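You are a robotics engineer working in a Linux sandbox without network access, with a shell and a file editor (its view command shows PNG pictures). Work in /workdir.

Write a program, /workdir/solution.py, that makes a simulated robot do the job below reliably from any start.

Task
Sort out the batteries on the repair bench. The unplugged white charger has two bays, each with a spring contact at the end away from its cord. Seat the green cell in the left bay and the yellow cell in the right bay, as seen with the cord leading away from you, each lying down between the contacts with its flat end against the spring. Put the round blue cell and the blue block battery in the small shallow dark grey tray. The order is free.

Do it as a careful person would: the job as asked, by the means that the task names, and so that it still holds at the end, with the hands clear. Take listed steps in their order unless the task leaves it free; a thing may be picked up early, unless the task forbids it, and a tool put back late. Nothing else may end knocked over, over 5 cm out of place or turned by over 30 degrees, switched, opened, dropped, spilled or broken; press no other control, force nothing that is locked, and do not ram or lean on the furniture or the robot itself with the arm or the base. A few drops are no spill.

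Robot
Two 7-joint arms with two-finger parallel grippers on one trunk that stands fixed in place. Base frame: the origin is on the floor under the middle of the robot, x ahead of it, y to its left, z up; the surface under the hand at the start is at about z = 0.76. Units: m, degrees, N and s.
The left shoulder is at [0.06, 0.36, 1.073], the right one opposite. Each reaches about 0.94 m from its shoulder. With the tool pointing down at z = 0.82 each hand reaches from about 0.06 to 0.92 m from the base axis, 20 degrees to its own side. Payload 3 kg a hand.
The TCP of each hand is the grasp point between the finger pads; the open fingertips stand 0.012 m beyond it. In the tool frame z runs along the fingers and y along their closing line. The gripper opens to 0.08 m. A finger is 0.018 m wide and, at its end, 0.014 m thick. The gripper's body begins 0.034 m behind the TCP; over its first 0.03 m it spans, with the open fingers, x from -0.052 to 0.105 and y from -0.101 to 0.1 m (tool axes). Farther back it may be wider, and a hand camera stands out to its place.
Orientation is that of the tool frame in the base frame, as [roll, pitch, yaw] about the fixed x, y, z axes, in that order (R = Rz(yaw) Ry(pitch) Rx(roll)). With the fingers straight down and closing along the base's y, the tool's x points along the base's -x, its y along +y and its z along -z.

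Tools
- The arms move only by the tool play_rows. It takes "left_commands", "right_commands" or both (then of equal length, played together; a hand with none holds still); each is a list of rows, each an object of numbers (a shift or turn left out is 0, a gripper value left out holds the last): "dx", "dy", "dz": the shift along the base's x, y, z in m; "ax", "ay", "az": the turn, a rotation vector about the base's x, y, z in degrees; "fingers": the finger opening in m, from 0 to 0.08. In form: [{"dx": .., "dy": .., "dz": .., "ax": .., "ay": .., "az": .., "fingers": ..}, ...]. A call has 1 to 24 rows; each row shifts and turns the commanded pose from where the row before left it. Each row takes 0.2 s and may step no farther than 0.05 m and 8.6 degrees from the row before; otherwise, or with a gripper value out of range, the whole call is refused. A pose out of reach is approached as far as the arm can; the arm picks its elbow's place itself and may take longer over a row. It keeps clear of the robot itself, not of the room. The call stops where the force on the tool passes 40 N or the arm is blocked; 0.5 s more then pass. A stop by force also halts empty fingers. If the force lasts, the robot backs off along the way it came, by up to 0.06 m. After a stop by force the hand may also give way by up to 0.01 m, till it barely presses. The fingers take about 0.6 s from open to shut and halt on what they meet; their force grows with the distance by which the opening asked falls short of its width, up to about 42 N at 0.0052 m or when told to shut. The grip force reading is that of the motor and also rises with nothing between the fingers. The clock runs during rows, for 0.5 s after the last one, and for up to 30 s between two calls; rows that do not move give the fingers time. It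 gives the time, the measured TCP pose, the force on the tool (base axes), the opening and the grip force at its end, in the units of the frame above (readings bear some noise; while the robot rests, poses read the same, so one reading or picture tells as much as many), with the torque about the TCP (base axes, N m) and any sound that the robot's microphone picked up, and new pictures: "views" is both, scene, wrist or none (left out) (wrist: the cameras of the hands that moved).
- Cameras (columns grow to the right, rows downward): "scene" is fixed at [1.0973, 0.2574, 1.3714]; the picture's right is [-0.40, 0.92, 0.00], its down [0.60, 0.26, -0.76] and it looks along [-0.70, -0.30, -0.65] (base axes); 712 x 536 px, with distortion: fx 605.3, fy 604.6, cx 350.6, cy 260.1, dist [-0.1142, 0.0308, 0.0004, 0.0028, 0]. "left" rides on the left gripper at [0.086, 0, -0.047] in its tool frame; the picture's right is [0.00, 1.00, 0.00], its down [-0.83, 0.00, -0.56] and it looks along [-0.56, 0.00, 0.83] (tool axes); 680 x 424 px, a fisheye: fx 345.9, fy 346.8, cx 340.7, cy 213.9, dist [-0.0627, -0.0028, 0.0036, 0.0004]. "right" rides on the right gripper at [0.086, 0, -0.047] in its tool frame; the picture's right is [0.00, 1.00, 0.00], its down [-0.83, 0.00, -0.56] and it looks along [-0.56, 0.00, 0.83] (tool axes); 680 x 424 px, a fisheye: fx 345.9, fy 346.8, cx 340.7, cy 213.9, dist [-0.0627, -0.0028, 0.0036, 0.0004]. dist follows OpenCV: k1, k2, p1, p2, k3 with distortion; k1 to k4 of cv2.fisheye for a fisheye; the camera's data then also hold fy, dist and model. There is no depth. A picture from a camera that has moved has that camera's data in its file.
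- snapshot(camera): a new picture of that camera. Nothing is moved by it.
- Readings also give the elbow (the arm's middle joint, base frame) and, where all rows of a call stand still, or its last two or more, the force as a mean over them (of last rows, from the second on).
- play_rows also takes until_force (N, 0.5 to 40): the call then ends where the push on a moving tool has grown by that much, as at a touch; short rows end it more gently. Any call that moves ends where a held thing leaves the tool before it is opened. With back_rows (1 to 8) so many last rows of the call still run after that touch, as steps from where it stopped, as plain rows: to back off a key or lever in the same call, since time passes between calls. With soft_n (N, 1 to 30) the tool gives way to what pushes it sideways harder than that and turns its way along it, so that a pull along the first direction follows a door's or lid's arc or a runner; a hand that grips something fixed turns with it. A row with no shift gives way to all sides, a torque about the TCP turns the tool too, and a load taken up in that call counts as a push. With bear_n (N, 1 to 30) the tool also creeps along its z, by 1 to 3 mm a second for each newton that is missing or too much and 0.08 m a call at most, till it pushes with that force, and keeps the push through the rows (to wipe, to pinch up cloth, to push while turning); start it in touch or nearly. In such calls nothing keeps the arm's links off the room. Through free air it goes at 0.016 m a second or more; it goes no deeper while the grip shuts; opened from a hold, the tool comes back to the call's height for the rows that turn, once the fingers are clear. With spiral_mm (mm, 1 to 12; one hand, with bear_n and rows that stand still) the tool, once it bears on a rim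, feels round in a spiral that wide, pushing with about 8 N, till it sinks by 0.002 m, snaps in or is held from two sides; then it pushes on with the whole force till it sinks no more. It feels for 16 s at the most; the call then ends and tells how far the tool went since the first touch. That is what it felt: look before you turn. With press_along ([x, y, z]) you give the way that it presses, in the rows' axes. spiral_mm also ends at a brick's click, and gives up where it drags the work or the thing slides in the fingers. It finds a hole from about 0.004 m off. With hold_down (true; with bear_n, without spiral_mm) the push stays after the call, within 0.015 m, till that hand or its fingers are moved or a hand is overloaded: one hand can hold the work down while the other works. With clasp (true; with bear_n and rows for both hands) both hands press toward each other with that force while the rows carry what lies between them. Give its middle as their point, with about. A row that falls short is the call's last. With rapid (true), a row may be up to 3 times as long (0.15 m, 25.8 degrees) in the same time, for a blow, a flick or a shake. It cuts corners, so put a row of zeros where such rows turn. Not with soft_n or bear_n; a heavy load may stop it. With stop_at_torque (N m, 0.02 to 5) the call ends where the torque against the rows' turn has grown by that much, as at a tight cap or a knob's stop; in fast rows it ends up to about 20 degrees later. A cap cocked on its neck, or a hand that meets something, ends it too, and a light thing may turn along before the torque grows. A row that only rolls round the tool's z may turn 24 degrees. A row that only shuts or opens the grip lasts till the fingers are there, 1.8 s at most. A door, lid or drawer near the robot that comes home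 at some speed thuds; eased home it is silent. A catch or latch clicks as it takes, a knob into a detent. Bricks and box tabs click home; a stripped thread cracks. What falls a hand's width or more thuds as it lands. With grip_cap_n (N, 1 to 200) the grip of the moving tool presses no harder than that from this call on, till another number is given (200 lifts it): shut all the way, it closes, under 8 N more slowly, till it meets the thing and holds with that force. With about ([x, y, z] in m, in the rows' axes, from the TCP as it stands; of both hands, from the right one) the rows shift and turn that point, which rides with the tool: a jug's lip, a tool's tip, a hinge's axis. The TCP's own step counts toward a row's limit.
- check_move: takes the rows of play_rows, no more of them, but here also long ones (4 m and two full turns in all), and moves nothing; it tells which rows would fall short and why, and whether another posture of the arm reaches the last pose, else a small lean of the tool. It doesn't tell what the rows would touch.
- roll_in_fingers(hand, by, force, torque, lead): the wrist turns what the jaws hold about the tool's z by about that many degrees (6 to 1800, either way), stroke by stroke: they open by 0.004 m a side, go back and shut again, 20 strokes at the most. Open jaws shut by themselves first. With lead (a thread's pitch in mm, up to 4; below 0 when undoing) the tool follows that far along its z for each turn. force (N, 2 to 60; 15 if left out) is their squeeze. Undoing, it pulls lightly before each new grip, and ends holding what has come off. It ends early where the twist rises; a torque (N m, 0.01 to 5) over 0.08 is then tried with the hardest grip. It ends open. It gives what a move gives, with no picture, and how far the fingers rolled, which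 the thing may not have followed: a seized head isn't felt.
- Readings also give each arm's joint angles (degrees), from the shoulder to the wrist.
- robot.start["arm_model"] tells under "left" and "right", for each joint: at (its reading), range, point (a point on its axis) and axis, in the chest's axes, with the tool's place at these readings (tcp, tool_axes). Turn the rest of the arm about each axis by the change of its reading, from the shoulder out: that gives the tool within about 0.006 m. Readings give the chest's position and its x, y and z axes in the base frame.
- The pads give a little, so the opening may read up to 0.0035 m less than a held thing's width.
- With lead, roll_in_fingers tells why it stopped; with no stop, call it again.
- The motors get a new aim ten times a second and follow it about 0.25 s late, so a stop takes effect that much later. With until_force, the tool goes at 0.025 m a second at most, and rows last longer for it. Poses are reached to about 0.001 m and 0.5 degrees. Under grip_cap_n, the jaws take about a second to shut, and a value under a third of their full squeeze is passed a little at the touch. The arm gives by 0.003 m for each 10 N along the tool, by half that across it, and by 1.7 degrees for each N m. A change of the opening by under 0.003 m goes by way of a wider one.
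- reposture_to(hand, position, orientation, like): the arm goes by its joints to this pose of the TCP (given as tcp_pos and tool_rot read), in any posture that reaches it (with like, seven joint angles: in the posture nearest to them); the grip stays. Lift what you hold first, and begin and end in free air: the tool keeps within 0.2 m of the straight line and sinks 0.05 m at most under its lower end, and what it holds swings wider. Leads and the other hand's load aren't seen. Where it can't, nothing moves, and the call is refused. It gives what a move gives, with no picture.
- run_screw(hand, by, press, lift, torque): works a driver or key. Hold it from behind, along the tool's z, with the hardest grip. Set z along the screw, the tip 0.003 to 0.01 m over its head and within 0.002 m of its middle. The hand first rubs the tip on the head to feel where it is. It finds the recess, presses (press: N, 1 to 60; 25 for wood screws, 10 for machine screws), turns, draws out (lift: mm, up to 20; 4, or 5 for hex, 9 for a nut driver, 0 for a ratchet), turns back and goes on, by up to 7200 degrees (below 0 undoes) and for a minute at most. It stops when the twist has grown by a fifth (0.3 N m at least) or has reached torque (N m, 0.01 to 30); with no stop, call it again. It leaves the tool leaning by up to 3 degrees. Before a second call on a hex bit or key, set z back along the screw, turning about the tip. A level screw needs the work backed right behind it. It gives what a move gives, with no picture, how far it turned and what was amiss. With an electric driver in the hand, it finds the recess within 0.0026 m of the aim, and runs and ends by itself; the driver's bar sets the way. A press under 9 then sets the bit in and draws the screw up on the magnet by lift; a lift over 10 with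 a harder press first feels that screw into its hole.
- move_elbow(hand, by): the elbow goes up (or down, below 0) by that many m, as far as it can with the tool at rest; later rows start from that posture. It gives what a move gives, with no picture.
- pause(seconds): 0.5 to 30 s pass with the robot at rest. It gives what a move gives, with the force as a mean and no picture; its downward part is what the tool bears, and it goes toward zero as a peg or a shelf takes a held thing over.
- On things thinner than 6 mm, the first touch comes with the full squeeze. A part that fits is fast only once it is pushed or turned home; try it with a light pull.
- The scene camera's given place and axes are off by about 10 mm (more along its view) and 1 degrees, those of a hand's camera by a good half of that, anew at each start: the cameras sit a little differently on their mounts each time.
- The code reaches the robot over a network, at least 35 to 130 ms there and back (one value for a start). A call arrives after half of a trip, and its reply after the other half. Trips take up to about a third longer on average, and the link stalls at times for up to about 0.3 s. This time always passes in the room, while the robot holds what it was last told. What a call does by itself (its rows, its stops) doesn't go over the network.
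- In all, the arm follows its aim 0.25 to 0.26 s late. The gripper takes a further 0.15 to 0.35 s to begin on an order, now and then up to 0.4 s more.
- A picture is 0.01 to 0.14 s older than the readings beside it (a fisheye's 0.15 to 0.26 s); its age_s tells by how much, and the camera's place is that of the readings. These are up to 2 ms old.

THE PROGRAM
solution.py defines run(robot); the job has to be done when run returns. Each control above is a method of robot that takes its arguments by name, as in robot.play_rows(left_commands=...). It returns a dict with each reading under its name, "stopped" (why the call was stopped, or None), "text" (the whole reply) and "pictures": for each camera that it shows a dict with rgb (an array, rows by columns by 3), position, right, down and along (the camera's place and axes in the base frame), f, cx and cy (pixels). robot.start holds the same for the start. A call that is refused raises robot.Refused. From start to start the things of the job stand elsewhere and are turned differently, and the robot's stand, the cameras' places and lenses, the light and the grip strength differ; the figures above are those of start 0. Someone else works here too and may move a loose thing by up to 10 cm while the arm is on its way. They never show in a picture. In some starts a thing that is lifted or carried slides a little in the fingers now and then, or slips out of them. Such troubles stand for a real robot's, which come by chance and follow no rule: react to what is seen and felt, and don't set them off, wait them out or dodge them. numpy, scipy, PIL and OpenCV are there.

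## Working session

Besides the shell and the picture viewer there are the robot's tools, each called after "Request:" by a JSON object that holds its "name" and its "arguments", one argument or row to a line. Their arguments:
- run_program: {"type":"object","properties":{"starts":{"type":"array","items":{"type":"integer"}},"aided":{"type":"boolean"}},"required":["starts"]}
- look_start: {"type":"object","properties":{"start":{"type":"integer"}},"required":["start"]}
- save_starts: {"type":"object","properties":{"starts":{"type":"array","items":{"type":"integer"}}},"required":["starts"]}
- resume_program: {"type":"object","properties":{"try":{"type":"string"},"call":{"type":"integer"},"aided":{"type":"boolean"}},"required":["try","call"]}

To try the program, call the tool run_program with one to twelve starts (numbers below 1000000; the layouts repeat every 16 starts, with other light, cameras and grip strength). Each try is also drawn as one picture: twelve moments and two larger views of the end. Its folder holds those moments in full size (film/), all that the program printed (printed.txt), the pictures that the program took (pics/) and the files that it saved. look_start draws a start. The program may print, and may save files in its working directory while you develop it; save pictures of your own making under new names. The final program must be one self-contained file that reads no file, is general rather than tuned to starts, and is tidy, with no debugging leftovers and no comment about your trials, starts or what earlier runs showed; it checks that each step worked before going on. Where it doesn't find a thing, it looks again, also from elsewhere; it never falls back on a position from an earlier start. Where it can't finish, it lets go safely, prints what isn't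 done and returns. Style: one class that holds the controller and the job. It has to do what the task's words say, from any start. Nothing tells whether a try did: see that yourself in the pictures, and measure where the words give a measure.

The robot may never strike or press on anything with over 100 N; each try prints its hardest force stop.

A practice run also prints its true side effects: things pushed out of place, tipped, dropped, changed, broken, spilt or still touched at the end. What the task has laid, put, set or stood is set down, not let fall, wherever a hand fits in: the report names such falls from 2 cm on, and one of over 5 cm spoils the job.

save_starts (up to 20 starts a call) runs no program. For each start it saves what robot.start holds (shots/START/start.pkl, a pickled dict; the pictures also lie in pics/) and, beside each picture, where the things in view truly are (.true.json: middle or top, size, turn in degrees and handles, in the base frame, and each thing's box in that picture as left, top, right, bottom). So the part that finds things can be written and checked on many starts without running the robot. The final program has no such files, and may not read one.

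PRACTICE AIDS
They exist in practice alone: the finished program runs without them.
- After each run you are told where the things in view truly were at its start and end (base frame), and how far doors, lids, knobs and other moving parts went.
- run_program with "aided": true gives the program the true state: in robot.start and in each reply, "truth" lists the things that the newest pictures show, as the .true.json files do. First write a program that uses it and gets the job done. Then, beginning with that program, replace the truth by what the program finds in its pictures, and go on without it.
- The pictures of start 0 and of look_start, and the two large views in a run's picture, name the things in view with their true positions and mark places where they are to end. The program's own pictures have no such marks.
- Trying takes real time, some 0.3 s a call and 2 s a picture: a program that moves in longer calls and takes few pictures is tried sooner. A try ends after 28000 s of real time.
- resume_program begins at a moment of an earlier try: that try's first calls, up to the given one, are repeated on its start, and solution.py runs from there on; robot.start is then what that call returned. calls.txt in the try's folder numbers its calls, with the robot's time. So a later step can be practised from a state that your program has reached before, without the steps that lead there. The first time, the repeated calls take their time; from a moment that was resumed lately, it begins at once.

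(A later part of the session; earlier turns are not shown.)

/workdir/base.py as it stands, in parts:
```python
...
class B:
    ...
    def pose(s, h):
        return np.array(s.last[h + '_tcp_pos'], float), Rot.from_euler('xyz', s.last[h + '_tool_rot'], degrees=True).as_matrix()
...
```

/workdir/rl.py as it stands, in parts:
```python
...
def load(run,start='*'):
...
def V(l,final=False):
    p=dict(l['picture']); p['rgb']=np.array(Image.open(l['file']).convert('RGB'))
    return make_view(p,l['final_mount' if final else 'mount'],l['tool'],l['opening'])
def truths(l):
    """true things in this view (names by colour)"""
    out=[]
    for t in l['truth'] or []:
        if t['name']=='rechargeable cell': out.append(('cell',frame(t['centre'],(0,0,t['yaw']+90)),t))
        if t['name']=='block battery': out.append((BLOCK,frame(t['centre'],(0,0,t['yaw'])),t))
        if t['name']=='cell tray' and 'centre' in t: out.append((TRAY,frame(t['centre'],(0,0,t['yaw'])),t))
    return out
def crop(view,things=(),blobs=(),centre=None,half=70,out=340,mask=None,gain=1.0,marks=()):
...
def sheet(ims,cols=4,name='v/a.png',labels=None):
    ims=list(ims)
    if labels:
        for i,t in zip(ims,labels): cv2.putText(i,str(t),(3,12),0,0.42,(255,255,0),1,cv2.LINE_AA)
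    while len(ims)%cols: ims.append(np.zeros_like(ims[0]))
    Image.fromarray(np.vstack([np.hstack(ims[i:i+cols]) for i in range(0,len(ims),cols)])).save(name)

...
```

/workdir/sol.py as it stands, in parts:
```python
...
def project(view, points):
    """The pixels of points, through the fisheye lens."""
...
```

Request:
{"name": "run_program", "arguments": {
  "starts": [2,3,8,12],
  "aided": true
}}

```text
start 2: the program ran to its end; ended at 451 s after 288 calls; force stops 0; side effects: none; picture: runs/011_start2/film.png
truly, at the start (base frame, m): rechargeable cell middle [0.706, 0.219, 0.767], turned 161.0 degrees; left charger bay top [0.758, 0.025, 0.786], turned -90.0 degrees; rechargeable cell middle [0.691, -0.127, 0.767], turned -32.0 degrees; right charger bay top [0.758, -0.025, 0.786], turned -90.0 degrees; rechargeable cell middle [0.61, -0.13, 0.767], turned -90.0 degrees; cell tray top [0.598, 0.162, 0.764], turned 104.0 degrees; block battery middle [0.458, 0.339, 0.784], turned -114.0 degrees; right spring contact middle [0.733, -0.025, 0.793], slid to -0.0 (shut 0.0, open 0.005); left spring contact middle [0.733, 0.025, 0.793], slid to -0.0 (shut 0.0, open 0.005); cell tray middle [0.598, 0.162, 0.766], turned 104.0 degrees; battery charger middle [0.78, 0.0, 0.779], turned -90.0 degrees; lesson disc middle [0.895, -0.345, 0.761], turned -50.0 degrees; music disc middle [0.95, -0.215, 0.761], turned -90.0 degrees; tool drawer middle [0.58, 0.335, 0.623], slid to 0.0 (shut 0.0, open 0.32)
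truly, at the end (base frame, m): rechargeable cell middle [0.759, 0.024, 0.793], turned 89.0 degrees; left charger bay top [0.758, 0.025, 0.786], turned -91.0 degrees; rechargeable cell middle [0.758, -0.025, 0.793], turned -91.0 degrees; right charger bay top [0.758, -0.025, 0.786], turned -91.0 degrees; rechargeable cell middle [0.603, 0.148, 0.771], turned -77.0 degrees; cell tray top [0.598, 0.162, 0.764], turned 104.0 degrees; block battery middle [0.594, 0.177, 0.788], turned -167.0 degrees
truly, parts that move: right spring contact slides from 0 (shut) to 5 (open) mm: -0 at the start, -0 to 2 on the way, 2 at the end; left spring contact slides from 0 (shut) to 5 (open) mm: -0 at the start, -0 to 2 on the way, 1.9 at the end; tool drawer slides from 0 (shut) to 320 (open) mm: 0 at the start, 0 to 0 on the way, 0 at the end; lead drawer slides from 0 (shut) to 320 (open) mm: 0 at the start, 0 to 0 on the way, 0 at the end; disc player play key slides from 0 (shut) to 2 (open) mm: -0 at the start, -0 to -0 on the way, -0 at the end; disc player stop key slides from 0 (shut) to 2 (open) mm: -0 at the start, -0 to -0 on the way, -0 at the end; disc player lid turns from 0 (shut) to 95 (open) degrees: -0 at the start, -0 to -0 on the way, -0 at the end; disc player skip key slides from 0 (shut) to 2 (open) mm: -0 at the start, -0 to -0 on the way, -0 at the end
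n 0.034 grip (-1.0,0.3,11.7 yaw -0.0 el 18.0)
  [288s v43 c186 l]   held (-1.7,0.0,11.3 yaw 0.0 el 18.2) -> (-1.5,-0.5,11.8 yaw 0.3 el 18.5) ag 0.98 btn 0.21
  [298s v44 c191 l]   held (-1.5,-0.5,11.8 yaw 0.3 el 18.5) -> (-2.0,1.0,11.7 yaw -0.0 el 18.0) ag 0.99 btn 0.08
  [305s v44 c195 l]   feel 10 False left [-0.2 -0.4 -0.5]
  [306s v45 c197 l]   held (-2.0,1.0,11.7 yaw -0.0 el 18.0) -> (-1.9,1.3,11.6 yaw -0.0 el 18.2) ag 0.89 btn 0.07
  [306s v45 c197 l] release (757.9,23.4,796.7 yaw -0.1 el -0.4) F [0.9, -0.9, -0.5] (-0.1,23.8,10.7 yaw 0.3 el -0.4)
  [317s v45 c203 l]   feel 12 True left [ 0.5 -0.8  8.4]
  [317s v45 c203 l] pressed tip z 800.2 F [0.7, -0.4, 0.4]
  [328s v47 c211 l] inspect green cell (758.0,23.4,792.8 yaw -0.3 el 1.4) 0.99 q 28 48 -1
  [344s v49 c218 r] inspect yellow cell (690.4,-128.3,767.0 yaw 57.9 el 0.0) 0.85 q 156 -70 -113
  [344s v49 c219 r] grasp cost 0.31 open 0.034 grip (0.0,0.0,6.1 yaw -180.0 el 0.0)
  [361s v51 c230 r]   held (0.5,0.0,5.3 yaw -180.0 el 0.2) -> (0.6,0.2,5.5 yaw -179.8 el 0.3) ag 0.95 btn 0.32
  [361s v51 c231 r]   route bench (540.0,0.0,767.0 yaw -0.1 el 0.0)
  [366s v52 c234 r]   held (0.6,0.2,5.5 yaw -179.8 el 0.3) -> (0.5,-0.6,4.6 yaw -179.3 el -0.3) ag 0.92 btn 0.36
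  [366s v52 c235 r]   route bench (540.0,0.0,767.0 yaw -0.1 el 0.0)
  [373s v52 c237 r] release (539.4,-0.3,768.0 yaw -0.0 el 0.0) F [-1.0, 0.4, -0.5] (-217.9,0.4,-18.0 yaw 0.1 el 0.0)
  [394s v54 c249 r] inspect yellow cell (541.9,-0.9,767.0 yaw 0.8 el 0.0) 0.78 q -1 40 38
  [394s v54 c250 r] grasp cost 1.21 open 0.034 grip (-0.0,0.0,8.8 yaw -0.0 el 18.0)
  [408s v56 c261 r]   held (0.2,0.0,9.6 yaw -0.0 el 17.8) -> (-0.1,1.4,9.4 yaw -0.9 el 17.5) ag 0.97 btn 0.54
  [413s v57 c265 r]   held (-0.1,1.4,9.4 yaw -0.9 el 17.5) -> (0.6,1.5,9.6 yaw -1.2 el 17.7) ag 0.93 btn 0.46
  [422s v57 c271 r]   feel 10 False left [-1.  -0.3 -0.6]
  [423s v58 c273 r]   held (0.6,1.5,9.6 yaw -1.2 el 17.7) -> (0.2,1.5,9.8 yaw -0.6 el 17.5) ag 0.75 btn 0.20
  [423s v58 c273 r] release (756.8,-26.4,796.2 yaw -0.7 el -0.2) F [-1.3, -0.4, -1.3] (0.2,-25.6,10.2 yaw -0.1 el -0.2)
  [434s v58 c279 r]   feel 12 True left [0.7 0.1 8.5]
  [434s v58 c279 r] pressed tip z 800.4 F [0.5, 0.0, 0.8]
  [445s v60 c287 r] inspect yellow cell (755.4,-26.0,794.8 yaw -0.8 el -1.3) 0.97 q 24 48 3
All four batteries are in place.
.
.
.
.
.
.
.
.
.
.
.
.
.
.
.
.
.
.
.
.
.
.
.
.
.
.
.
.
.
.
views 61 calls 288 real 468 {'play_rows': 369, 'snapshot': 71, 'check_move': 7, 'reposture_to': 3}

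start 3: the program ran to its end; ended at 368 s after 260 calls; force stops 0; side effects: none; picture: runs/011_start3/film.png
truly, at the start (base frame, m): rechargeable cell middle [0.666, 0.228, 0.767], turned 134.0 degrees; left charger bay top [0.708, 0.075, 0.786], turned -90.0 degrees; rechargeable cell middle [0.644, -0.06, 0.767], turned 47.0 degrees; right charger bay top [0.708, 0.025, 0.786], turned -90.0 degrees; rechargeable cell middle [0.572, -0.067, 0.767], turned -92.0 degrees; cell tray top [0.457, -0.024, 0.764], turned -110.0 degrees; block battery middle [0.415, 0.165, 0.784], turned -131.0 degrees; cell tray middle [0.457, -0.024, 0.766], turned -110.0 degrees; right spring contact middle [0.683, 0.025, 0.793], slid to -0.0 (shut 0.0, open 0.005); left spring contact middle [0.683, 0.075, 0.793], slid to -0.0 (shut 0.0, open 0.005); battery charger middle [0.73, 0.05, 0.779], turned -90.0 degrees; pedal circuit board middle [0.865, 0.3, 0.77], turned -86.0 degrees; open pedal shell middle [0.84, 0.445, 0.778], turned -114.0 degrees; tool drawer middle [0.53, 0.385, 0.623], slid to 0.0 (shut 0.0, open 0.32)
truly, at the end (base frame, m): rechargeable cell middle [0.707, 0.075, 0.793], turned -90.0 degrees; left charger bay top [0.707, 0.076, 0.786], turned -90.0 degrees; rechargeable cell middle [0.707, 0.027, 0.793], turned -90.0 degrees; right charger bay top [0.707, 0.026, 0.786], turned -90.0 degrees; rechargeable cell middle [0.452, -0.039, 0.771], turned -111.0 degrees; cell tray top [0.457, -0.024, 0.764], turned -110.0 degrees; block battery middle [0.464, -0.011, 0.788], turned 160.0 degrees
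truly, parts that move: right spring contact slides from 0 (shut) to 5 (open) mm: -0 at the start, -0 to 2 on the way, 2 at the end; left spring contact slides from 0 (shut) to 5 (open) mm: -0 at the start, -0 to 2.1 on the way, 1.9 at the end; tool drawer slides from 0 (shut) to 320 (open) mm: 0 at the start, 0 to 0 on the way, 0 at the end; lead drawer slides from 0 (shut) to 320 (open) mm: 0 at the start, 0 to 0 on the way, 0 at the end; disc player lid turns from 0 (shut) to 95 (open) degrees: -0 at the start, -0 to -0 on the way, -0 at the end; soldering station switch turns from -12 (shut) to 12 (open) degrees: -12 at the start, -12 to -12 on the way, -12 at the end; heat knob turns from 0 (shut) to 270 (open) degrees: 0 at the start, 0 to 0 on the way, 0 at the end
.1 el 0.5) ag 0.93 btn 0.15
  [210s v33 c149 l]   held (-1.0,-0.8,6.0 yaw 0.1 el 0.5) -> (-0.7,0.5,5.9 yaw 0.1 el 0.5) ag 0.97 btn 0.22
  [217s v33 c153 l]   feel 10 False left [-0.1 -0.8  0.3]
The green cell: it does not lie squarely in the fingers.
  [219s v34 c157 l]   route bench (540.0,80.0,767.0 yaw 0.2 el 0.0)
  [230s v34 c160 l] release (540.0,79.7,769.0 yaw 0.4 el 0.0) F [-0.2, -0.5, 0.8] (-168.0,30.8,-17.0 yaw 0.2 el 0.0)
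  [245s v36 c171 l] inspect green cell (539.7,79.6,767.0 yaw 0.4 el 0.0) 0.99 q 19 19 12
  [245s v36 c172 l] grasp cost 0.31 open 0.034 grip (-0.0,0.0,6.1 yaw -180.0 el 0.0)
  [259s v38 c184 l]   held (0.3,0.0,5.7 yaw -180.0 el 0.1) -> (0.2,-0.6,5.5 yaw 179.9 el -0.3) ag 0.99 btn 0.27
  [263s v39 c188 l]   held (0.2,-0.6,5.5 yaw 179.9 el -0.3) -> (0.3,-0.6,5.4 yaw 179.7 el 0.2) ag 0.97 btn 0.30
  [272s v39 c194 l]   feel 10 False left [-1.2 -0.4  0.9]
  [273s v40 c196 l]   held (0.3,-0.6,5.4 yaw 179.7 el 0.2) -> (0.2,-1.1,5.6 yaw -180.0 el 0.1) ag 0.69 btn 0.04
  [273s v40 c196 l] release (706.6,73.7,797.7 yaw -0.0 el 0.2) F [-2.1, 0.4, 4.6] (-0.3,24.3,11.7 yaw -0.6 el 0.2)
  [286s v40 c204 l]   feel 12 True left [ 1.  -1.   8.3]
  [286s v40 c204 l] pressed tip z 800.2 F [-0.8, -0.3, 0.8]
  [297s v42 c212 l] inspect green cell (706.5,73.9,793.4 yaw -0.1 el 0.7) 0.97 q -4 54 38
  [309s v44 c219 l] inspect yellow cell (644.6,-61.0,767.0 yaw 136.7 el 0.0) 0.76 q 20 42 17
  [309s v44 c220 l] grasp cost 0.81 open 0.034 grip (-0.0,-0.0,7.6 yaw -0.0 el 10.0)
  [323s v46 c231 l]   held (0.5,0.0,7.2 yaw -0.0 el 10.2) -> (0.6,-0.3,7.2 yaw -0.2 el 10.1) ag 0.99 btn 0.74
  [331s v47 c236 l]   held (0.6,-0.3,7.2 yaw -0.2 el 10.1) -> (1.7,0.7,7.7 yaw -0.5 el 11.0) ag 0.96 btn 0.71
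  [338s v47 c240 l]   feel 10 False left [-0.9  1.2  0.5]
  [339s v48 c242 l]   held (1.7,0.7,7.7 yaw -0.5 el 11.0) -> (1.4,0.7,7.7 yaw -0.5 el 10.9) ag 0.77 btn 0.49
  [339s v48 c242 l] release (707.0,25.6,797.4 yaw 0.9 el 0.1) F [-0.9, 1.6, 2.0] (-0.0,-23.8,11.4 yaw 0.5 el 0.1)
   c 244 STOP stopped in row 2 (left hand): the held thing left the tool; the commanded pose is now the measured one
  [352s v48 c251 l]   feel 12 True left [-0.8 -0.6  8.4]
  [352s v48 c251 l] pressed tip z 800.3 F [0.3, 0.6, 0.5]
  [364s v50 c259 l] inspect yellow cell (705.8,26.3,793.4 yaw -0.2 el 0.8) 0.97 q 23 39 7
All four batteries are in place.
.
.
.
.
.
.
.
.
.
.
.
.
.
.
.
.
.
.
.
.
.
.
.
.
.
.
.
.
.
.
views 51 calls 260 real 402 {'play_rows': 318, 'snapshot': 60, 'check_move': 7}

start 8: the program ran to its end; ended at 819 s after 527 calls; force stops 0; side effects: none; picture: runs/011_start8/film.png
truly, at the start (base frame, m): rechargeable cell middle [0.777, 0.216, 0.767], turned 95.0 degrees; left charger bay top [0.808, 0.025, 0.786], turned -90.0 degrees; rechargeable cell middle [0.764, -0.148, 0.767], turned -99.0 degrees; right charger bay top [0.808, -0.025, 0.786], turned -90.0 degrees; rechargeable cell middle [0.66, -0.13, 0.767], turned -90.0 degrees; cell tray top [0.522, 0.178, 0.764], turned -133.0 degrees; block battery middle [0.488, 0.089, 0.784], turned 60.0 degrees; cell tray middle [0.522, 0.178, 0.766], turned -133.0 degrees; right spring contact middle [0.783, -0.025, 0.793], slid to -0.0 (shut 0.0, open 0.005); lead drawer middle [0.63, -0.335, 0.623], slid to 0.0 (shut 0.0, open 0.32); lesson disc middle [0.945, -0.345, 0.761], turned -50.0 degrees; left spring contact middle [0.783, 0.025, 0.793], slid to -0.0 (shut 0.0, open 0.005);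 battery charger middle [0.83, 0.0, 0.779], turned -90.0 degrees; string packet middle [0.87, -0.56, 0.763], turned -73.0 degrees; music disc middle [1.0, -0.215, 0.761], turned -90.0 degrees; tool drawer middle [0.63, 0.335, 0.623], slid to 0.0 (shut 0.0, open 0.32)
truly, at the end (base frame, m): rechargeable cell middle [0.807, 0.022, 0.793], turned -90.0 degrees; left charger bay top [0.807, 0.025, 0.786], turned -90.0 degrees; rechargeable cell middle [0.542, -0.002, 0.767], turned -89.0 degrees; right charger bay top [0.807, -0.025, 0.786], turned -90.0 degrees; rechargeable cell middle [0.513, 0.167, 0.771], turned -133.0 degrees; cell tray top [0.522, 0.178, 0.764], turned -133.0 degrees; block battery middle [0.534, 0.188, 0.788], turned 137.0 degrees
truly, parts that move: right spring contact slides from 0 (shut) to 5 (open) mm: -0 at the start, -0 to 2 on the way, -0 at the end; lead drawer slides from 0 (shut) to 320 (open) mm: 0 at the start, 0 to 0 on the way, 0 at the end; left spring contact slides from 0 (shut) to 5 (open) mm: -0 at the start, -0 to 2 on the way, 1.9 at the end; tool drawer slides from 0 (shut) to 320 (open) mm: 0 at the start, 0 to 0 on the way, 0 at the end; cleaning cupboard door turns from 0 (shut) to 100 (open) degrees: 0 at the start, 0 to 0 on the way, 0 at the end; heat knob turns from 0 (shut) to 270 (open) degrees: 0 at the start, 0 to 0 on the way, 0 at the end; disc player play key slides from 0 (shut) to 2 (open) mm: -0 at the start, -0 to -0 on the way, -0 at the end; disc player stop key slides from 0 (shut) to 2 (open) mm: -0 at the start, -0 to -0 on the way, -0 at the end
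.4) ag 0.80 btn 0.65
  [675s v95 c425 l]   route bench (540.0,0.0,767.0 yaw 0.9 el 0.0)
  [678s v96 c428 l]   held (-0.8,-0.5,7.0 yaw 0.1 el 0.4) -> (-0.7,-0.5,6.7 yaw 0.1 el 0.3) ag 0.80 btn 0.62
  [678s v96 c429 l]   route bench (540.0,0.0,767.0 yaw 0.9 el 0.0)
  [685s v96 c431 l] release (540.6,0.6,767.0 yaw 1.1 el 0.2) F [-0.1, 1.2, 0.0] (-265.4,4.5,-19.0 yaw 0.2 el 0.2)
  [710s v98 c444 l] inspect yellow cell (539.5,0.6,767.0 yaw 1.3 el 0.0) 0.86 q -5 42 43
  [710s v98 c445 l] grasp cost 0.31 open 0.034 grip (0.0,0.0,6.1 yaw -0.0 el 0.0)
  [724s v100 c456 l]   held (-0.3,0.0,7.4 yaw 0.0 el 0.1) -> (-0.5,-0.4,7.4 yaw 0.2 el 0.2) ag 0.81 btn 0.60
  [724s v100 c457 l]   route bench (540.0,0.0,767.0 yaw 0.9 el 0.0)
  [727s v101 c460 l]   held (-0.5,-0.4,7.4 yaw 0.2 el 0.2) -> (-0.4,-0.5,7.6 yaw 0.3 el 0.2) ag 0.81 btn 0.64
  [727s v101 c461 l]   route bench (540.0,0.0,767.0 yaw 0.9 el 0.0)
  [734s v101 c463 l] release (540.2,0.3,766.9 yaw 0.7 el 0.3) F [0.6, 0.1, 0.3] (-265.9,4.2,-19.1 yaw -0.2 el 0.3)
  [748s v103 c473 l] inspect yellow cell (539.3,-0.0,767.0 yaw 0.8 el 0.0) 0.88 q 26 25 13
  [748s v103 c474 l] grasp cost 0.31 open 0.034 grip (0.0,0.0,6.1 yaw -180.0 el 0.0)
  [763s v105 c487 l]   held (0.1,0.0,5.8 yaw 180.0 el 0.1) -> (0.3,0.5,6.4 yaw 179.8 el 0.3) ag 0.93 btn 0.40
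  [763s v105 c488 l]   route bench (540.0,0.0,767.0 yaw 0.9 el 0.0)
  [766s v106 c491 l]   held (0.3,0.5,6.4 yaw 179.8 el 0.3) -> (0.5,0.4,6.3 yaw 179.9 el 0.5) ag 0.85 btn 0.46
  [766s v106 c492 l]   route bench (540.0,0.0,767.0 yaw 0.9 el 0.0)
  [773s v106 c494 l] release (539.4,-0.4,766.8 yaw 0.6 el 0.5) F [0.0, 0.2, 0.0] (-266.7,3.5,-19.2 yaw -0.3 el 0.5)
  [787s v108 c504 l] inspect yellow cell (539.3,-0.6,767.0 yaw 0.6 el 0.0) 0.81 q -4 42 42
  [787s v108 c505 l] grasp cost 0.31 open 0.034 grip (-0.0,-0.0,6.1 yaw -0.0 el 0.0)
  [800s v110 c516 l]   held (0.0,0.0,7.1 yaw -0.0 el -0.3) -> (0.1,-0.5,7.2 yaw 0.0 el -0.0) ag 0.81 btn 0.64
  [800s v110 c517 l]   route bench (540.0,0.0,767.0 yaw 0.9 el 0.0)
  [804s v111 c520 l]   held (0.1,-0.5,7.2 yaw 0.0 el -0.0) -> (0.0,-0.8,7.1 yaw 0.1 el 0.0) ag 0.80 btn 0.65
  [804s v111 c521 l]   route bench (540.0,0.0,767.0 yaw 0.9 el 0.0)
  [810s v111 c523 l] release (541.1,-0.8,766.8 yaw 0.9 el -0.2) F [0.0, 0.1, 0.5] (-265.0,3.1,-19.2 yaw 0.0 el -0.2)
Not done: yellow cell.
.
.
.
.
.
.
.
.
.
.
.
.
.
.
.
.
.
.
.
.
.
.
.
.
.
.
.
.
.
.
views 112 calls 527 real 824 {'play_rows': 649, 'snapshot': 128, 'check_move': 13, 'reposture_to': 2}

start 12: the program ran to its end; ended at 585 s after 380 calls; force stops 0; side effects: none; picture: runs/011_start12/film.png
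truly, at the start (base frame, m): rechargeable cell middle [0.748, 0.162, 0.767], turned 75.0 degrees; left charger bay top [0.808, -0.025, 0.786], turned -90.0 degrees; rechargeable cell middle [0.754, -0.196, 0.767], turned 104.0 degrees; right charger bay top [0.808, -0.075, 0.786], turned -90.0 degrees; rechargeable cell middle [0.699, -0.191, 0.767], turned 19.0 degrees; cell tray top [0.498, -0.215, 0.764], turned 43.0 degrees; block battery middle [0.744, 0.208, 0.784], turned 9.0 degrees; cell tray middle [0.498, -0.215, 0.766], turned 43.0 degrees; left spring contact middle [0.783, -0.025, 0.793], slid to -0.0 (shut 0.0, open 0.005); right spring contact middle [0.783, -0.075, 0.793], slid to -0.0 (shut 0.0, open 0.005); battery charger middle [0.83, -0.05, 0.779], turned -90.0 degrees
truly, at the end (base frame, m): rechargeable cell middle [0.808, -0.025, 0.793], turned -90.0 degrees; left charger bay top [0.808, -0.025, 0.786], turned -90.0 degrees; rechargeable cell middle [0.809, -0.075, 0.793], turned -90.0 degrees; right charger bay top [0.808, -0.075, 0.786], turned -90.0 degrees; rechargeable cell middle [0.507, -0.204, 0.771], turned 43.0 degrees; cell tray top [0.498, -0.215, 0.764], turned 43.0 degrees; block battery middle [0.486, -0.225, 0.788], turned -47.0 degrees; cell tray middle [0.498, -0.215, 0.766], turned 43.0 degrees
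truly, parts that move: left spring contact slides from 0 (shut) to 5 (open) mm: -0 at the start, -0 to 2.1 on the way, 1.9 at the end; right spring contact slides from 0 (shut) to 5 (open) mm: -0 at the start, -0 to 2.1 on the way, 2 at the end; lead drawer slides from 0 (shut) to 320 (open) mm: 0 at the start, 0 to 0 on the way, 0 at the end; soldering station switch turns from -12 (shut) to 12 (open) degrees: -12 at the start, -12 to -12 on the way, -12 at the end; tool drawer slides from 0 (shut) to 320 (open) mm: 0 at the start, 0 to 0 on the way, 0 at the end; heat knob turns from 0 (shut) to 270 (open) degrees: 0 at the start, 0 to 0 on the way, 0 at the end
 c263 r]   held (-0.7,1.2,10.0 yaw -0.1 el 34.0) -> (-0.5,1.1,10.4 yaw 0.7 el 33.7) ag 0.90 btn -0.17
  [420s v57 c267 r]   feel 10 False left [-0.5  0.3  0.3]
  [420s v58 c269 r]   held (-0.5,1.1,10.4 yaw 0.7 el 33.7) -> (-0.9,1.6,10.2 yaw -0.0 el 34.0) ag 0.93 btn -0.13
  [420s v58 c269 r] release (806.3,-26.2,797.2 yaw 0.8 el -0.8) F [0.1, -0.8, 0.8] (0.1,24.5,11.2 yaw 0.7 el -0.8)
  [432s v58 c277 r]   feel 12 False left [ 0.7 -0.5  8.1]
The green cell: it did not go down into its bay.
  [444s v60 c286 r] inspect green cell (805.8,-25.9,793.0 yaw 0.1 el 1.4) 0.95 q 18 56 11
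  [455s v60 c292 r]   feel 12 True left [-0.   0.8  8.2]
  [455s v60 c292 r] pressed tip z 800.1 F [0.6, 0.3, 1.0]
  [466s v62 c300 r] inspect green cell (806.2,-25.8,792.5 yaw 0.4 el 2.6) 0.95 q 4 66 34
  [478s v64 c307 r] inspect yellow cell (753.8,-197.2,767.0 yaw -165.5 el 0.0) 0.74 q 5 40 10
  [478s v64 c308 r] grasp cost 0.31 open 0.034 grip (0.0,0.0,6.1 yaw -0.0 el 0.0)
  [493s v66 c321 r]   held (0.5,0.0,5.9 yaw 0.0 el -0.3) -> (0.6,-0.5,6.1 yaw -0.3 el -0.4) ag 0.86 btn 0.86
  [493s v66 c322 r]   route bench (540.0,0.0,767.0 yaw -0.1 el 0.0)
  [502s v67 c326 r]   held (0.6,-0.5,6.1 yaw -0.3 el -0.4) -> (-0.1,0.6,5.6 yaw 0.2 el -0.1) ag 0.79 btn 0.70
  [502s v67 c327 r]   route bench (540.0,0.0,767.0 yaw -0.1 el 0.0)
  [509s v67 c329 r] release (539.8,-0.6,767.6 yaw 0.3 el 0.0) F [-0.3, -0.3, 0.3] (-267.3,49.9,-18.4 yaw 0.4 el 0.0)
  [523s v69 c339 r] inspect yellow cell (538.7,-1.4,767.0 yaw 0.6 el 0.0) 0.89 q 27 25 12
  [523s v69 c340 r] grasp cost 1.61 open 0.034 grip (-0.1,0.0,9.8 yaw -0.0 el 26.0)
  [541s v71 c352 r]   held (-0.3,0.0,10.7 yaw 0.0 el 25.8) -> (-0.2,1.2,10.6 yaw -0.0 el 25.3) ag 0.97 btn 0.23
  [547s v72 c356 r]   held (-0.2,1.2,10.6 yaw -0.0 el 25.3) -> (0.4,1.4,10.8 yaw 0.6 el 25.3) ag 0.92 btn 0.16
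  [555s v72 c361 r]   feel 10 False left [ 0.5 -0.6 -0.5]
  [556s v73 c363 r]   held (0.4,1.4,10.8 yaw 0.6 el 25.3) -> (0.1,1.1,11.1 yaw -0.9 el 25.4) ag 0.93 btn 0.22
  [556s v73 c363 r] release (807.5,-76.1,796.1 yaw 1.6 el -0.4) F [0.0, -0.7, -0.9] (-0.0,-25.0,10.1 yaw 1.2 el -0.4)
  [568s v73 c371 r]   feel 12 True left [0.6 1.4 8.3]
  [568s v73 c371 r] pressed tip z 800.2 F [-0.2, -1.0, 0.4]
  [580s v75 c379 r] inspect yellow cell (805.6,-75.8,795.2 yaw -179.9 el 0.9) 0.92 q 19 53 4
All four batteries are in place.
.
.
.
.
.
.
.
.
.
.
.
.
.
.
.
.
.
.
.
.
.
.
.
.
.
.
.
.
.
.
views 76 calls 380 real 600 {'play_rows': 484, 'snapshot': 84, 'check_move': 9}
```

```bash
cd /workdir && grep -n "green" runs/011_start2/printed.txt | head -3; awk '/inspect green/{f=1} f' runs/011_start2/printed.txt | head -22 | cut -c1-170; echo ------; grep -v "held (\|^\.$" runs/011_start8/printed.txt | cut -c1-150 | head -70
```

```text
21:  [269s v41 c172 l] inspect green cell (777.1,215.2,767.0 yaw -150.4 el 0.0) 1.00 q -6 39 17
30:  [328s v47 c211 l] inspect green cell (758.0,23.4,792.8 yaw -0.3 el 1.4) 0.99 q 28 48 -1
  [269s v41 c172 l] inspect green cell (777.1,215.2,767.0 yaw -150.4 el 0.0) 1.00 q -6 39 17
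  [269s v41 c173 l] grasp cost 4.81 open 0.034 grip (-1.0,0.3,11.7 yaw -0.0 el 18.0)
  [288s v43 c186 l]   held (-1.7,0.0,11.3 yaw 0.0 el 18.2) -> (-1.5,-0.5,11.8 yaw 0.3 el 18.5) ag 0.98 btn 0.21
  [298s v44 c191 l]   held (-1.5,-0.5,11.8 yaw 0.3 el 18.5) -> (-2.0,1.0,11.7 yaw -0.0 el 18.0) ag 0.99 btn 0.08
  [305s v44 c195 l]   feel 10 False left [-0.2 -0.4 -0.5]
  [306s v45 c197 l]   held (-2.0,1.0,11.7 yaw -0.0 el 18.0) -> (-1.9,1.3,11.6 yaw -0.0 el 18.2) ag 0.89 btn 0.07
  [306s v45 c197 l] release (757.9,23.4,796.7 yaw -0.1 el -0.4) F [0.9, -0.9, -0.5] (-0.1,23.8,10.7 yaw 0.3 el -0.4)
  [317s v45 c203 l]   feel 12 True left [ 0.5 -0.8  8.4]
  [317s v45 c203 l] pressed tip z 800.2 F [0.7, -0.4, 0.4]
  [328s v47 c211 l] inspect green cell (758.0,23.4,792.8 yaw -0.3 el 1.4) 0.99 q 28 48 -1
  [344s v49 c218 r] inspect yellow cell (690.4,-128.3,767.0 yaw 57.9 el 0.0) 0.85 q 156 -70 -113
  [344s v49 c219 r] grasp cost 0.31 open 0.034 grip (0.0,0.0,6.1 yaw -180.0 el 0.0)
  [361s v51 c230 r]   held (0.5,0.0,5.3 yaw -180.0 el 0.2) -> (0.6,0.2,5.5 yaw -179.8 el 0.3) ag 0.95 btn 0.32
  [361s v51 c231 r]   route bench (540.0,0.0,767.0 yaw -0.1 el 0.0)
  [366s v52 c234 r]   held (0.6,0.2,5.5 yaw -179.8 el 0.3) -> (0.5,-0.6,4.6 yaw -179.3 el -0.3) ag 0.92 btn 0.36
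  [366s v52 c235 r]   route bench (540.0,0.0,767.0 yaw -0.1 el 0.0)
  [373s v52 c237 r] release (539.4,-0.3,768.0 yaw -0.0 el 0.0) F [-1.0, 0.4, -0.5] (-217.9,0.4,-18.0 yaw 0.1 el 0.0)
  [394s v54 c249 r] inspect yellow cell (541.9,-0.9,767.0 yaw 0.8 el 0.0) 0.78 q -1 40 38
  [394s v54 c250 r] grasp cost 1.21 open 0.034 grip (-0.0,0.0,8.8 yaw -0.0 el 18.0)
  [408s v56 c261 r]   held (0.2,0.0,9.6 yaw -0.0 el 17.8) -> (-0.1,1.4,9.4 yaw -0.9 el 17.5) ag 0.97 btn 0.54
  [413s v57 c265 r]   held (-0.1,1.4,9.4 yaw -0.9 el 17.5) -> (0.6,1.5,9.6 yaw -1.2 el 17.7) ag 0.93 btn 0.46
  [422s v57 c271 r]   feel 10 False left [-1.  -0.3 -0.6]
------
  [33s v5 c20 l] mount [-1.5  1.3  5.7] [-0.14  0.23 -0.33] charger (807.1,0.4,786.0 yaw -0.0 el 0.0)
  [45s v7 c27 l] inspect tray (521.9,178.4,766.0 yaw 46.5 el 0.0) 0.93 q 4 9 16
  [71s v12 c43 r] mount [-2.4  1.2  8.1] [-0.49 -0.12  0.3 ] charger (807.3,0.4,786.0 yaw 0.0 el 0.0)
  [82s v14 c50 r] inspect blue cell (659.2,-129.5,767.0 yaw -0.1 el 0.0) 0.98 q 21 29 1
  [82s v14 c51 r] grasp cost 0.31 open 0.034 grip (0.0,0.0,6.1 yaw -180.0 el 0.0)
  [109s v17 c71 r] release (511.8,168.6,771.5 yaw -42.7 el 0.1) F [-0.2, 0.5, 1.0] 
  [123s v19 c81 r] inspect blue cell (509.1,170.9,774.8 yaw 137.3 el 2.5) 0.73 q 23 46 29
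  [157s v25 c101 l] inspect block battery FAILED(487.0,89.3,782.5 yaw 59.9 el 0.0) q -19 21 45
  [212s v34 c132 r] inspect block battery FAILED(924.6,-185.0,803.0 yaw 51.2 el 0.0) q 4 64 14
  [222s v36 c138 r] inspect block battery FAILED(464.6,78.2,803.0 yaw 88.7 el 0.0) q 40 20 5
  [236s v39 c148 r] inspect block battery FAILED(488.3,88.8,782.5 yaw 63.3 el 0.0) q 19 38 31
  [267s v44 c166 l] inspect block battery FAILED(487.9,89.1,782.5 yaw 60.2 el 0.0) q 4 17 31
The block battery: the block battery is not to be seen.
  [301s v49 c185 l] inspect block battery FAILED(486.8,89.4,782.5 yaw 59.9 el 0.0) q -42 40 68
  [373s v61 c227 l] inspect block battery FAILED(487.8,89.2,782.5 yaw 60.2 el 0.0) q -15 23 49
  [405s v65 c242 r] inspect block battery FAILED(924.5,-182.5,803.0 yaw 43.9 el 0.0) q -16 82 61
  [416s v67 c248 r] inspect block battery (488.1,89.5,782.5 yaw 61.2 el 0.0) 0.80 q -14 40 61
  [416s v67 c249 r] grasp cost 0.47 open 0.037 grip (0.0,0.0,10.5 yaw -180.0 el 0.0)
  [442s v70 c269 r] release (533.3,189.8,785.4 yaw 136.7 el -0.0) F [0.4, 0.0, 0.0] 
  [460s v72 c279 l] inspect block battery (533.7,188.5,785.3 yaw 137.6 el 0.4) 0.95 q -52 62 78
  [472s v74 c286 l] inspect green cell (777.2,216.3,767.0 yaw -174.7 el 0.0) 1.00 q -27 58 51
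  [472s v74 c287 l] grasp cost 0.31 open 0.034 grip (0.0,0.0,6.1 yaw -0.0 el 0.0)
  [487s v76 c301 l]   route bench (540.0,0.0,767.0 yaw -0.0 el 0.0)
  [497s v77 c306 l]   route bench (540.0,0.0,767.0 yaw -0.0 el 0.0)
  [503s v77 c308 l] release (539.7,0.6,766.8 yaw -0.2 el 0.1) F [-0.4, -0.3, 0.1] (-267.4,0.0,-19.2 yaw -0.2 el 0.1)
  [517s v79 c318 l] inspect green cell (538.7,0.5,767.0 yaw -0.4 el 0.0) 0.98 q -18 45 58
  [517s v79 c319 l] grasp cost 2.01 open 0.034 grip (-0.1,0.0,11.0 yaw -0.0 el 34.0)
  [551s v82 c342 l]   feel 10 False left [-1.8 -2.  -0.6]
  [552s v83 c344 l] release (805.4,23.4,796.7 yaw -0.0 el -0.4) F [-1.0, 2.1, -1.1] (-0.0,23.2,10.7 yaw -0.9 el -0.4)
  [564s v83 c352 l]   feel 12 True left [-0.2 -0.4  8.3]
  [564s v83 c352 l] pressed tip z 800.3 F [-0.3, 0.7, 0.9]
  [575s v85 c360 l] inspect green cell (803.8,22.8,795.1 yaw -179.3 el 2.1) 0.94 q 2 64 41
  [596s v87 c369 r] inspect yellow cell (763.2,-147.8,767.0 yaw -9.4 el 0.0) 0.85 q -17 75 62
  [596s v87 c370 r] grasp cost 2.01 open 0.034 grip (-0.1,0.0,11.0 yaw -0.0 el 34.0)
  [623s v90 c391 r]   feel 10 False left [-0.2 -1.   0.1]
The yellow cell: it did not go between the contacts.
  [626s v91 c395 r]   route bench (540.0,0.0,767.0 yaw 0.9 el 0.0)
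  [638s v91 c398 r] release (540.7,-0.6,771.7 yaw 1.0 el 0.2) F [-1.2, 0.8, 0.6] (-265.3,3.3,-14.3 yaw 0.1 el 0.2)
  [659s v93 c410 l] inspect yellow cell (539.7,-1.6,767.0 yaw 1.4 el 0.0) 0.80 q -112 -38 144
  [659s v93 c411 l] grasp cost 0.31 open 0.034 grip (0.0,0.0,6.1 yaw -0.0 el 0.0)
  [675s v95 c425 l]   route bench (540.0,0.0,767.0 yaw 0.9 el 0.0)
  [678s v96 c429 l]   route bench (540.0,0.0,767.0 yaw 0.9 el 0.0)
  [685s v96 c431 l] release (540.6,0.6,767.0 yaw 1.1 el 0.2) F [-0.1, 1.2, 0.0] (-265.4,4.5,-19.0 yaw 0.2 el 0.2)
  [710s v98 c444 l] inspect yellow cell (539.5,0.6,767.0 yaw 1.3 el 0.0) 0.86 q -5 42 43
  [710s v98 c445 l] grasp cost 0.31 open 0.034 grip (0.0,0.0,6.1 yaw -0.0 el 0.0)
  [724s v100 c457 l]   route bench (540.0,0.0,767.0 yaw 0.9 el 0.0)
  [727s v101 c461 l]   route bench (540.0,0.0,767.0 yaw 0.9 el 0.0)
  [734s v101 c463 l] release (540.2,0.3,766.9 yaw 0.7 el 0.3) F [0.6, 0.1, 0.3] (-265.9,4.2,-19.1 yaw -0.2 el 0.3)
  [748s v103 c473 l] inspect yellow cell (539.3,-0.0,767.0 yaw 0.8 el 0.0) 0.88 q 26 25 13
  [748s v103 c474 l] grasp cost 0.31 open 0.034 grip (0.0,0.0,6.1 yaw -180.0 el 0.0)
  [763s v105 c488 l]   route bench (540.0,0.0,767.0 yaw 0.9 el 0.0)
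  [766s v106 c492 l]   route bench (540.0,0.0,767.0 yaw 0.9 el 0.0)
  [773s v106 c494 l] release (539.4,-0.4,766.8 yaw 0.6 el 0.5) F [0.0, 0.2, 0.0] (-266.7,3.5,-19.2 yaw -0.3 el 0.5)
  [787s v108 c504 l] inspect yellow cell (539.3,-0.6,767.0 yaw 0.6 el 0.0) 0.81 q -4 42 42
  [787s v108 c505 l] grasp cost 0.31 open 0.034 grip (-0.0,-0.0,6.1 yaw -0.0 el 0.0)
  [800s v110 c517 l]   route bench (540.0,0.0,767.0 yaw 0.9 el 0.0)
  [804s v111 c521 l]   route bench (540.0,0.0,767.0 yaw 0.9 el 0.0)
  [810s v111 c523 l] release (541.1,-0.8,766.8 yaw 0.9 el -0.2) F [0.0, 0.1, 0.5] (-265.0,3.1,-19.2 yaw 0.0 el -0.2)
Not done: yellow cell.
views 112 calls 527 real 824 {'play_rows': 649, 'snapshot': 128, 'check_move': 13, 'reposture_to': 2}
```

```bash
cd /workdir && cat > q1.py <<'E'
from rl import *
ims=[];lab=[]
def tc(l,v,near):
    tr=min((x for x in truths(l)),key=lambda x:norm(x[1][:3,3]-near)); return project(v,tr[1][:3,3])
for st,idx,near in ((2,(40,41,42),(.777,.215,.767)),(2,(43,44),None),(8,(90,91),None),(3,(34,),None),(8,(24,25,43,44),(.488,.089,.784))):
    L=load(11,st)
    for i in idx:
        l=L[i]; v=V(l)
        c=tc(l,v,near) if near else project(v,l['tool'][:3,3])-(0,45)
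        ims.append(crop(v,[],centre=c,half=85,gain=1.5)); lab.append(f'{st} v{i}')
sheet(ims,4,labels=lab)
E
python q1.py; grep "v9[01] \|v89 " runs/011_start8/printed.txt | cut -c1-150
```

```text
  [612s v89 c383 r]   held (-0.5,0.0,10.5 yaw 0.0 el 33.8) -> (-0.7,-0.9,10.3 yaw 0.6 el 33.9) ag 0.85 btn 0.28
  [616s v90 c387 r]   held (-0.7,-0.9,10.3 yaw 0.6 el 33.9) -> (-0.4,-0.5,10.8 yaw 0.5 el 33.9) ag 0.91 btn 0.02
  [623s v90 c391 r]   feel 10 False left [-0.2 -1.   0.1]
  [624s v91 c393 r]   held (-0.4,-0.5,10.8 yaw 0.5 el 33.9) -> (0.7,-1.2,9.8 yaw 0.5 el 24.4) ag 0.83 btn 0.49
  [626s v91 c395 r]   route bench (540.0,0.0,767.0 yaw 0.9 el 0.0)
  [638s v91 c398 r] release (540.7,-0.6,771.7 yaw 1.0 el 0.2) F [-1.2, 0.8, 0.6] (-265.3,3.3,-14.3 yaw 0.1 el 0.2)
```

View /workdir/v/a.png

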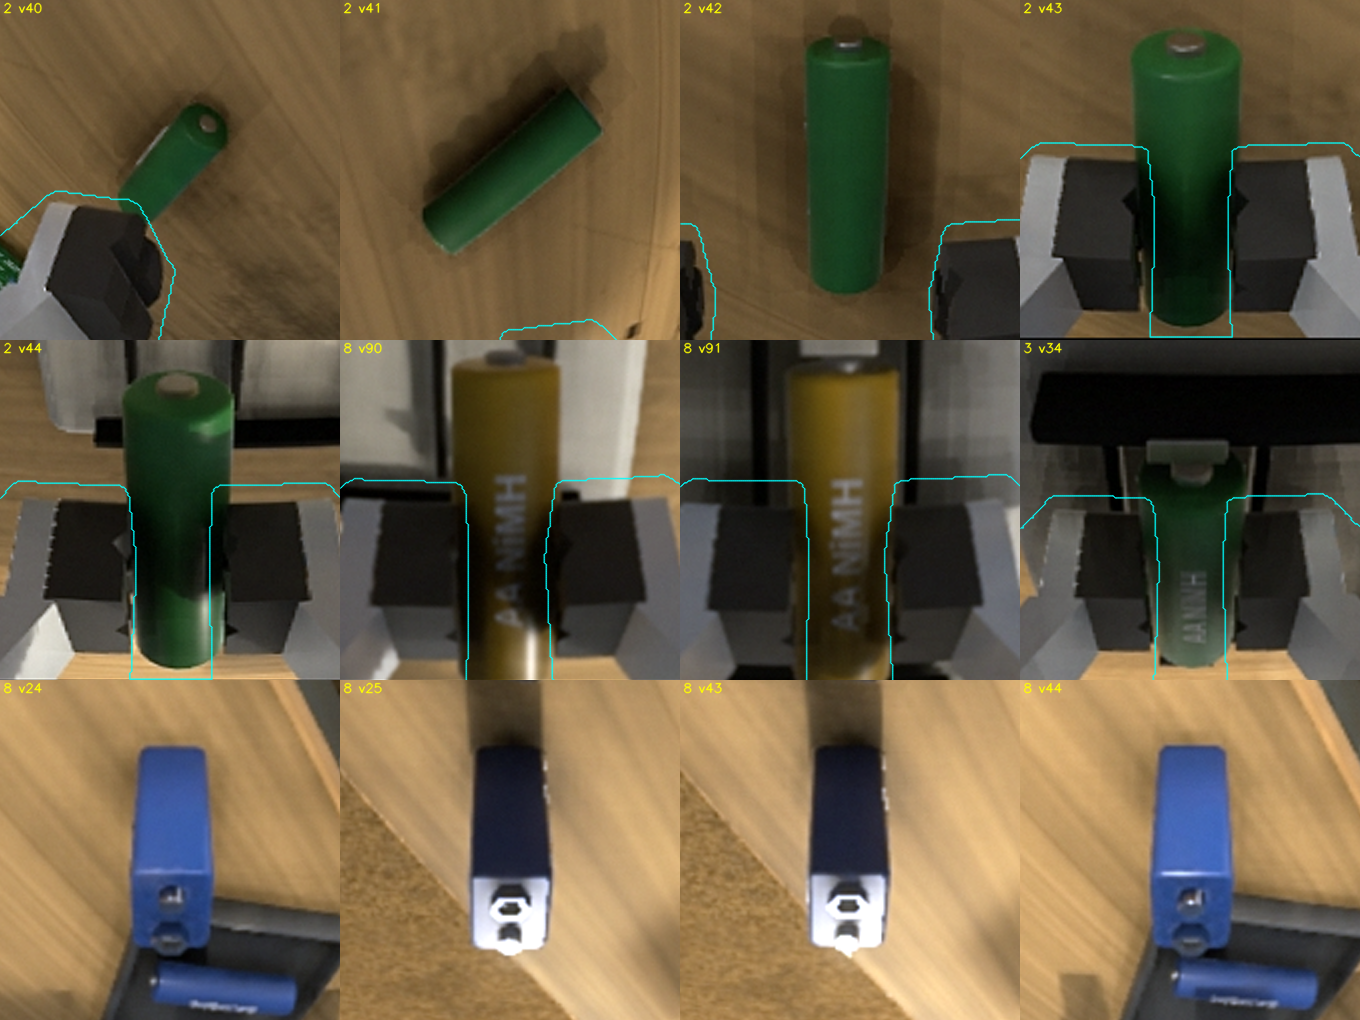

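```bash
cd /workdir && cat > q1.py <<'E'
from rl import *
ims=[];lab=[]
L=load(11,2)
for i in (45,46,47,59):
    l=L[i]; v=V(l)
    ims.append(crop(v,[],centre=project(v,(.765,.024,.793)),half=100,gain=1.8)); lab.append(f'v{i} cam x {v.pose[0,3]:.3f}')
sheet(ims,4,labels=lab)
for i in (39,40,41,42,43,44,45): print(i,[(t['centre'],t['yaw']) for _,_,t in truths(L[i])][:1])
E
python q1.py
```

```text
39 [([0.706, 0.219, 0.767], 161.0)]
40 [([0.777, 0.216, 0.767], -60.0)]
41 [([0.777, 0.216, 0.767], -60.0)]
42 [([0.777, 0.216, 0.767], -60.0)]
43 [([0.777, 0.216, 0.803], -60.0)]
44 [([0.755, 0.026, 0.838], 69.0)]
45 [([0.759, 0.025, 0.797], 89.0)]
```

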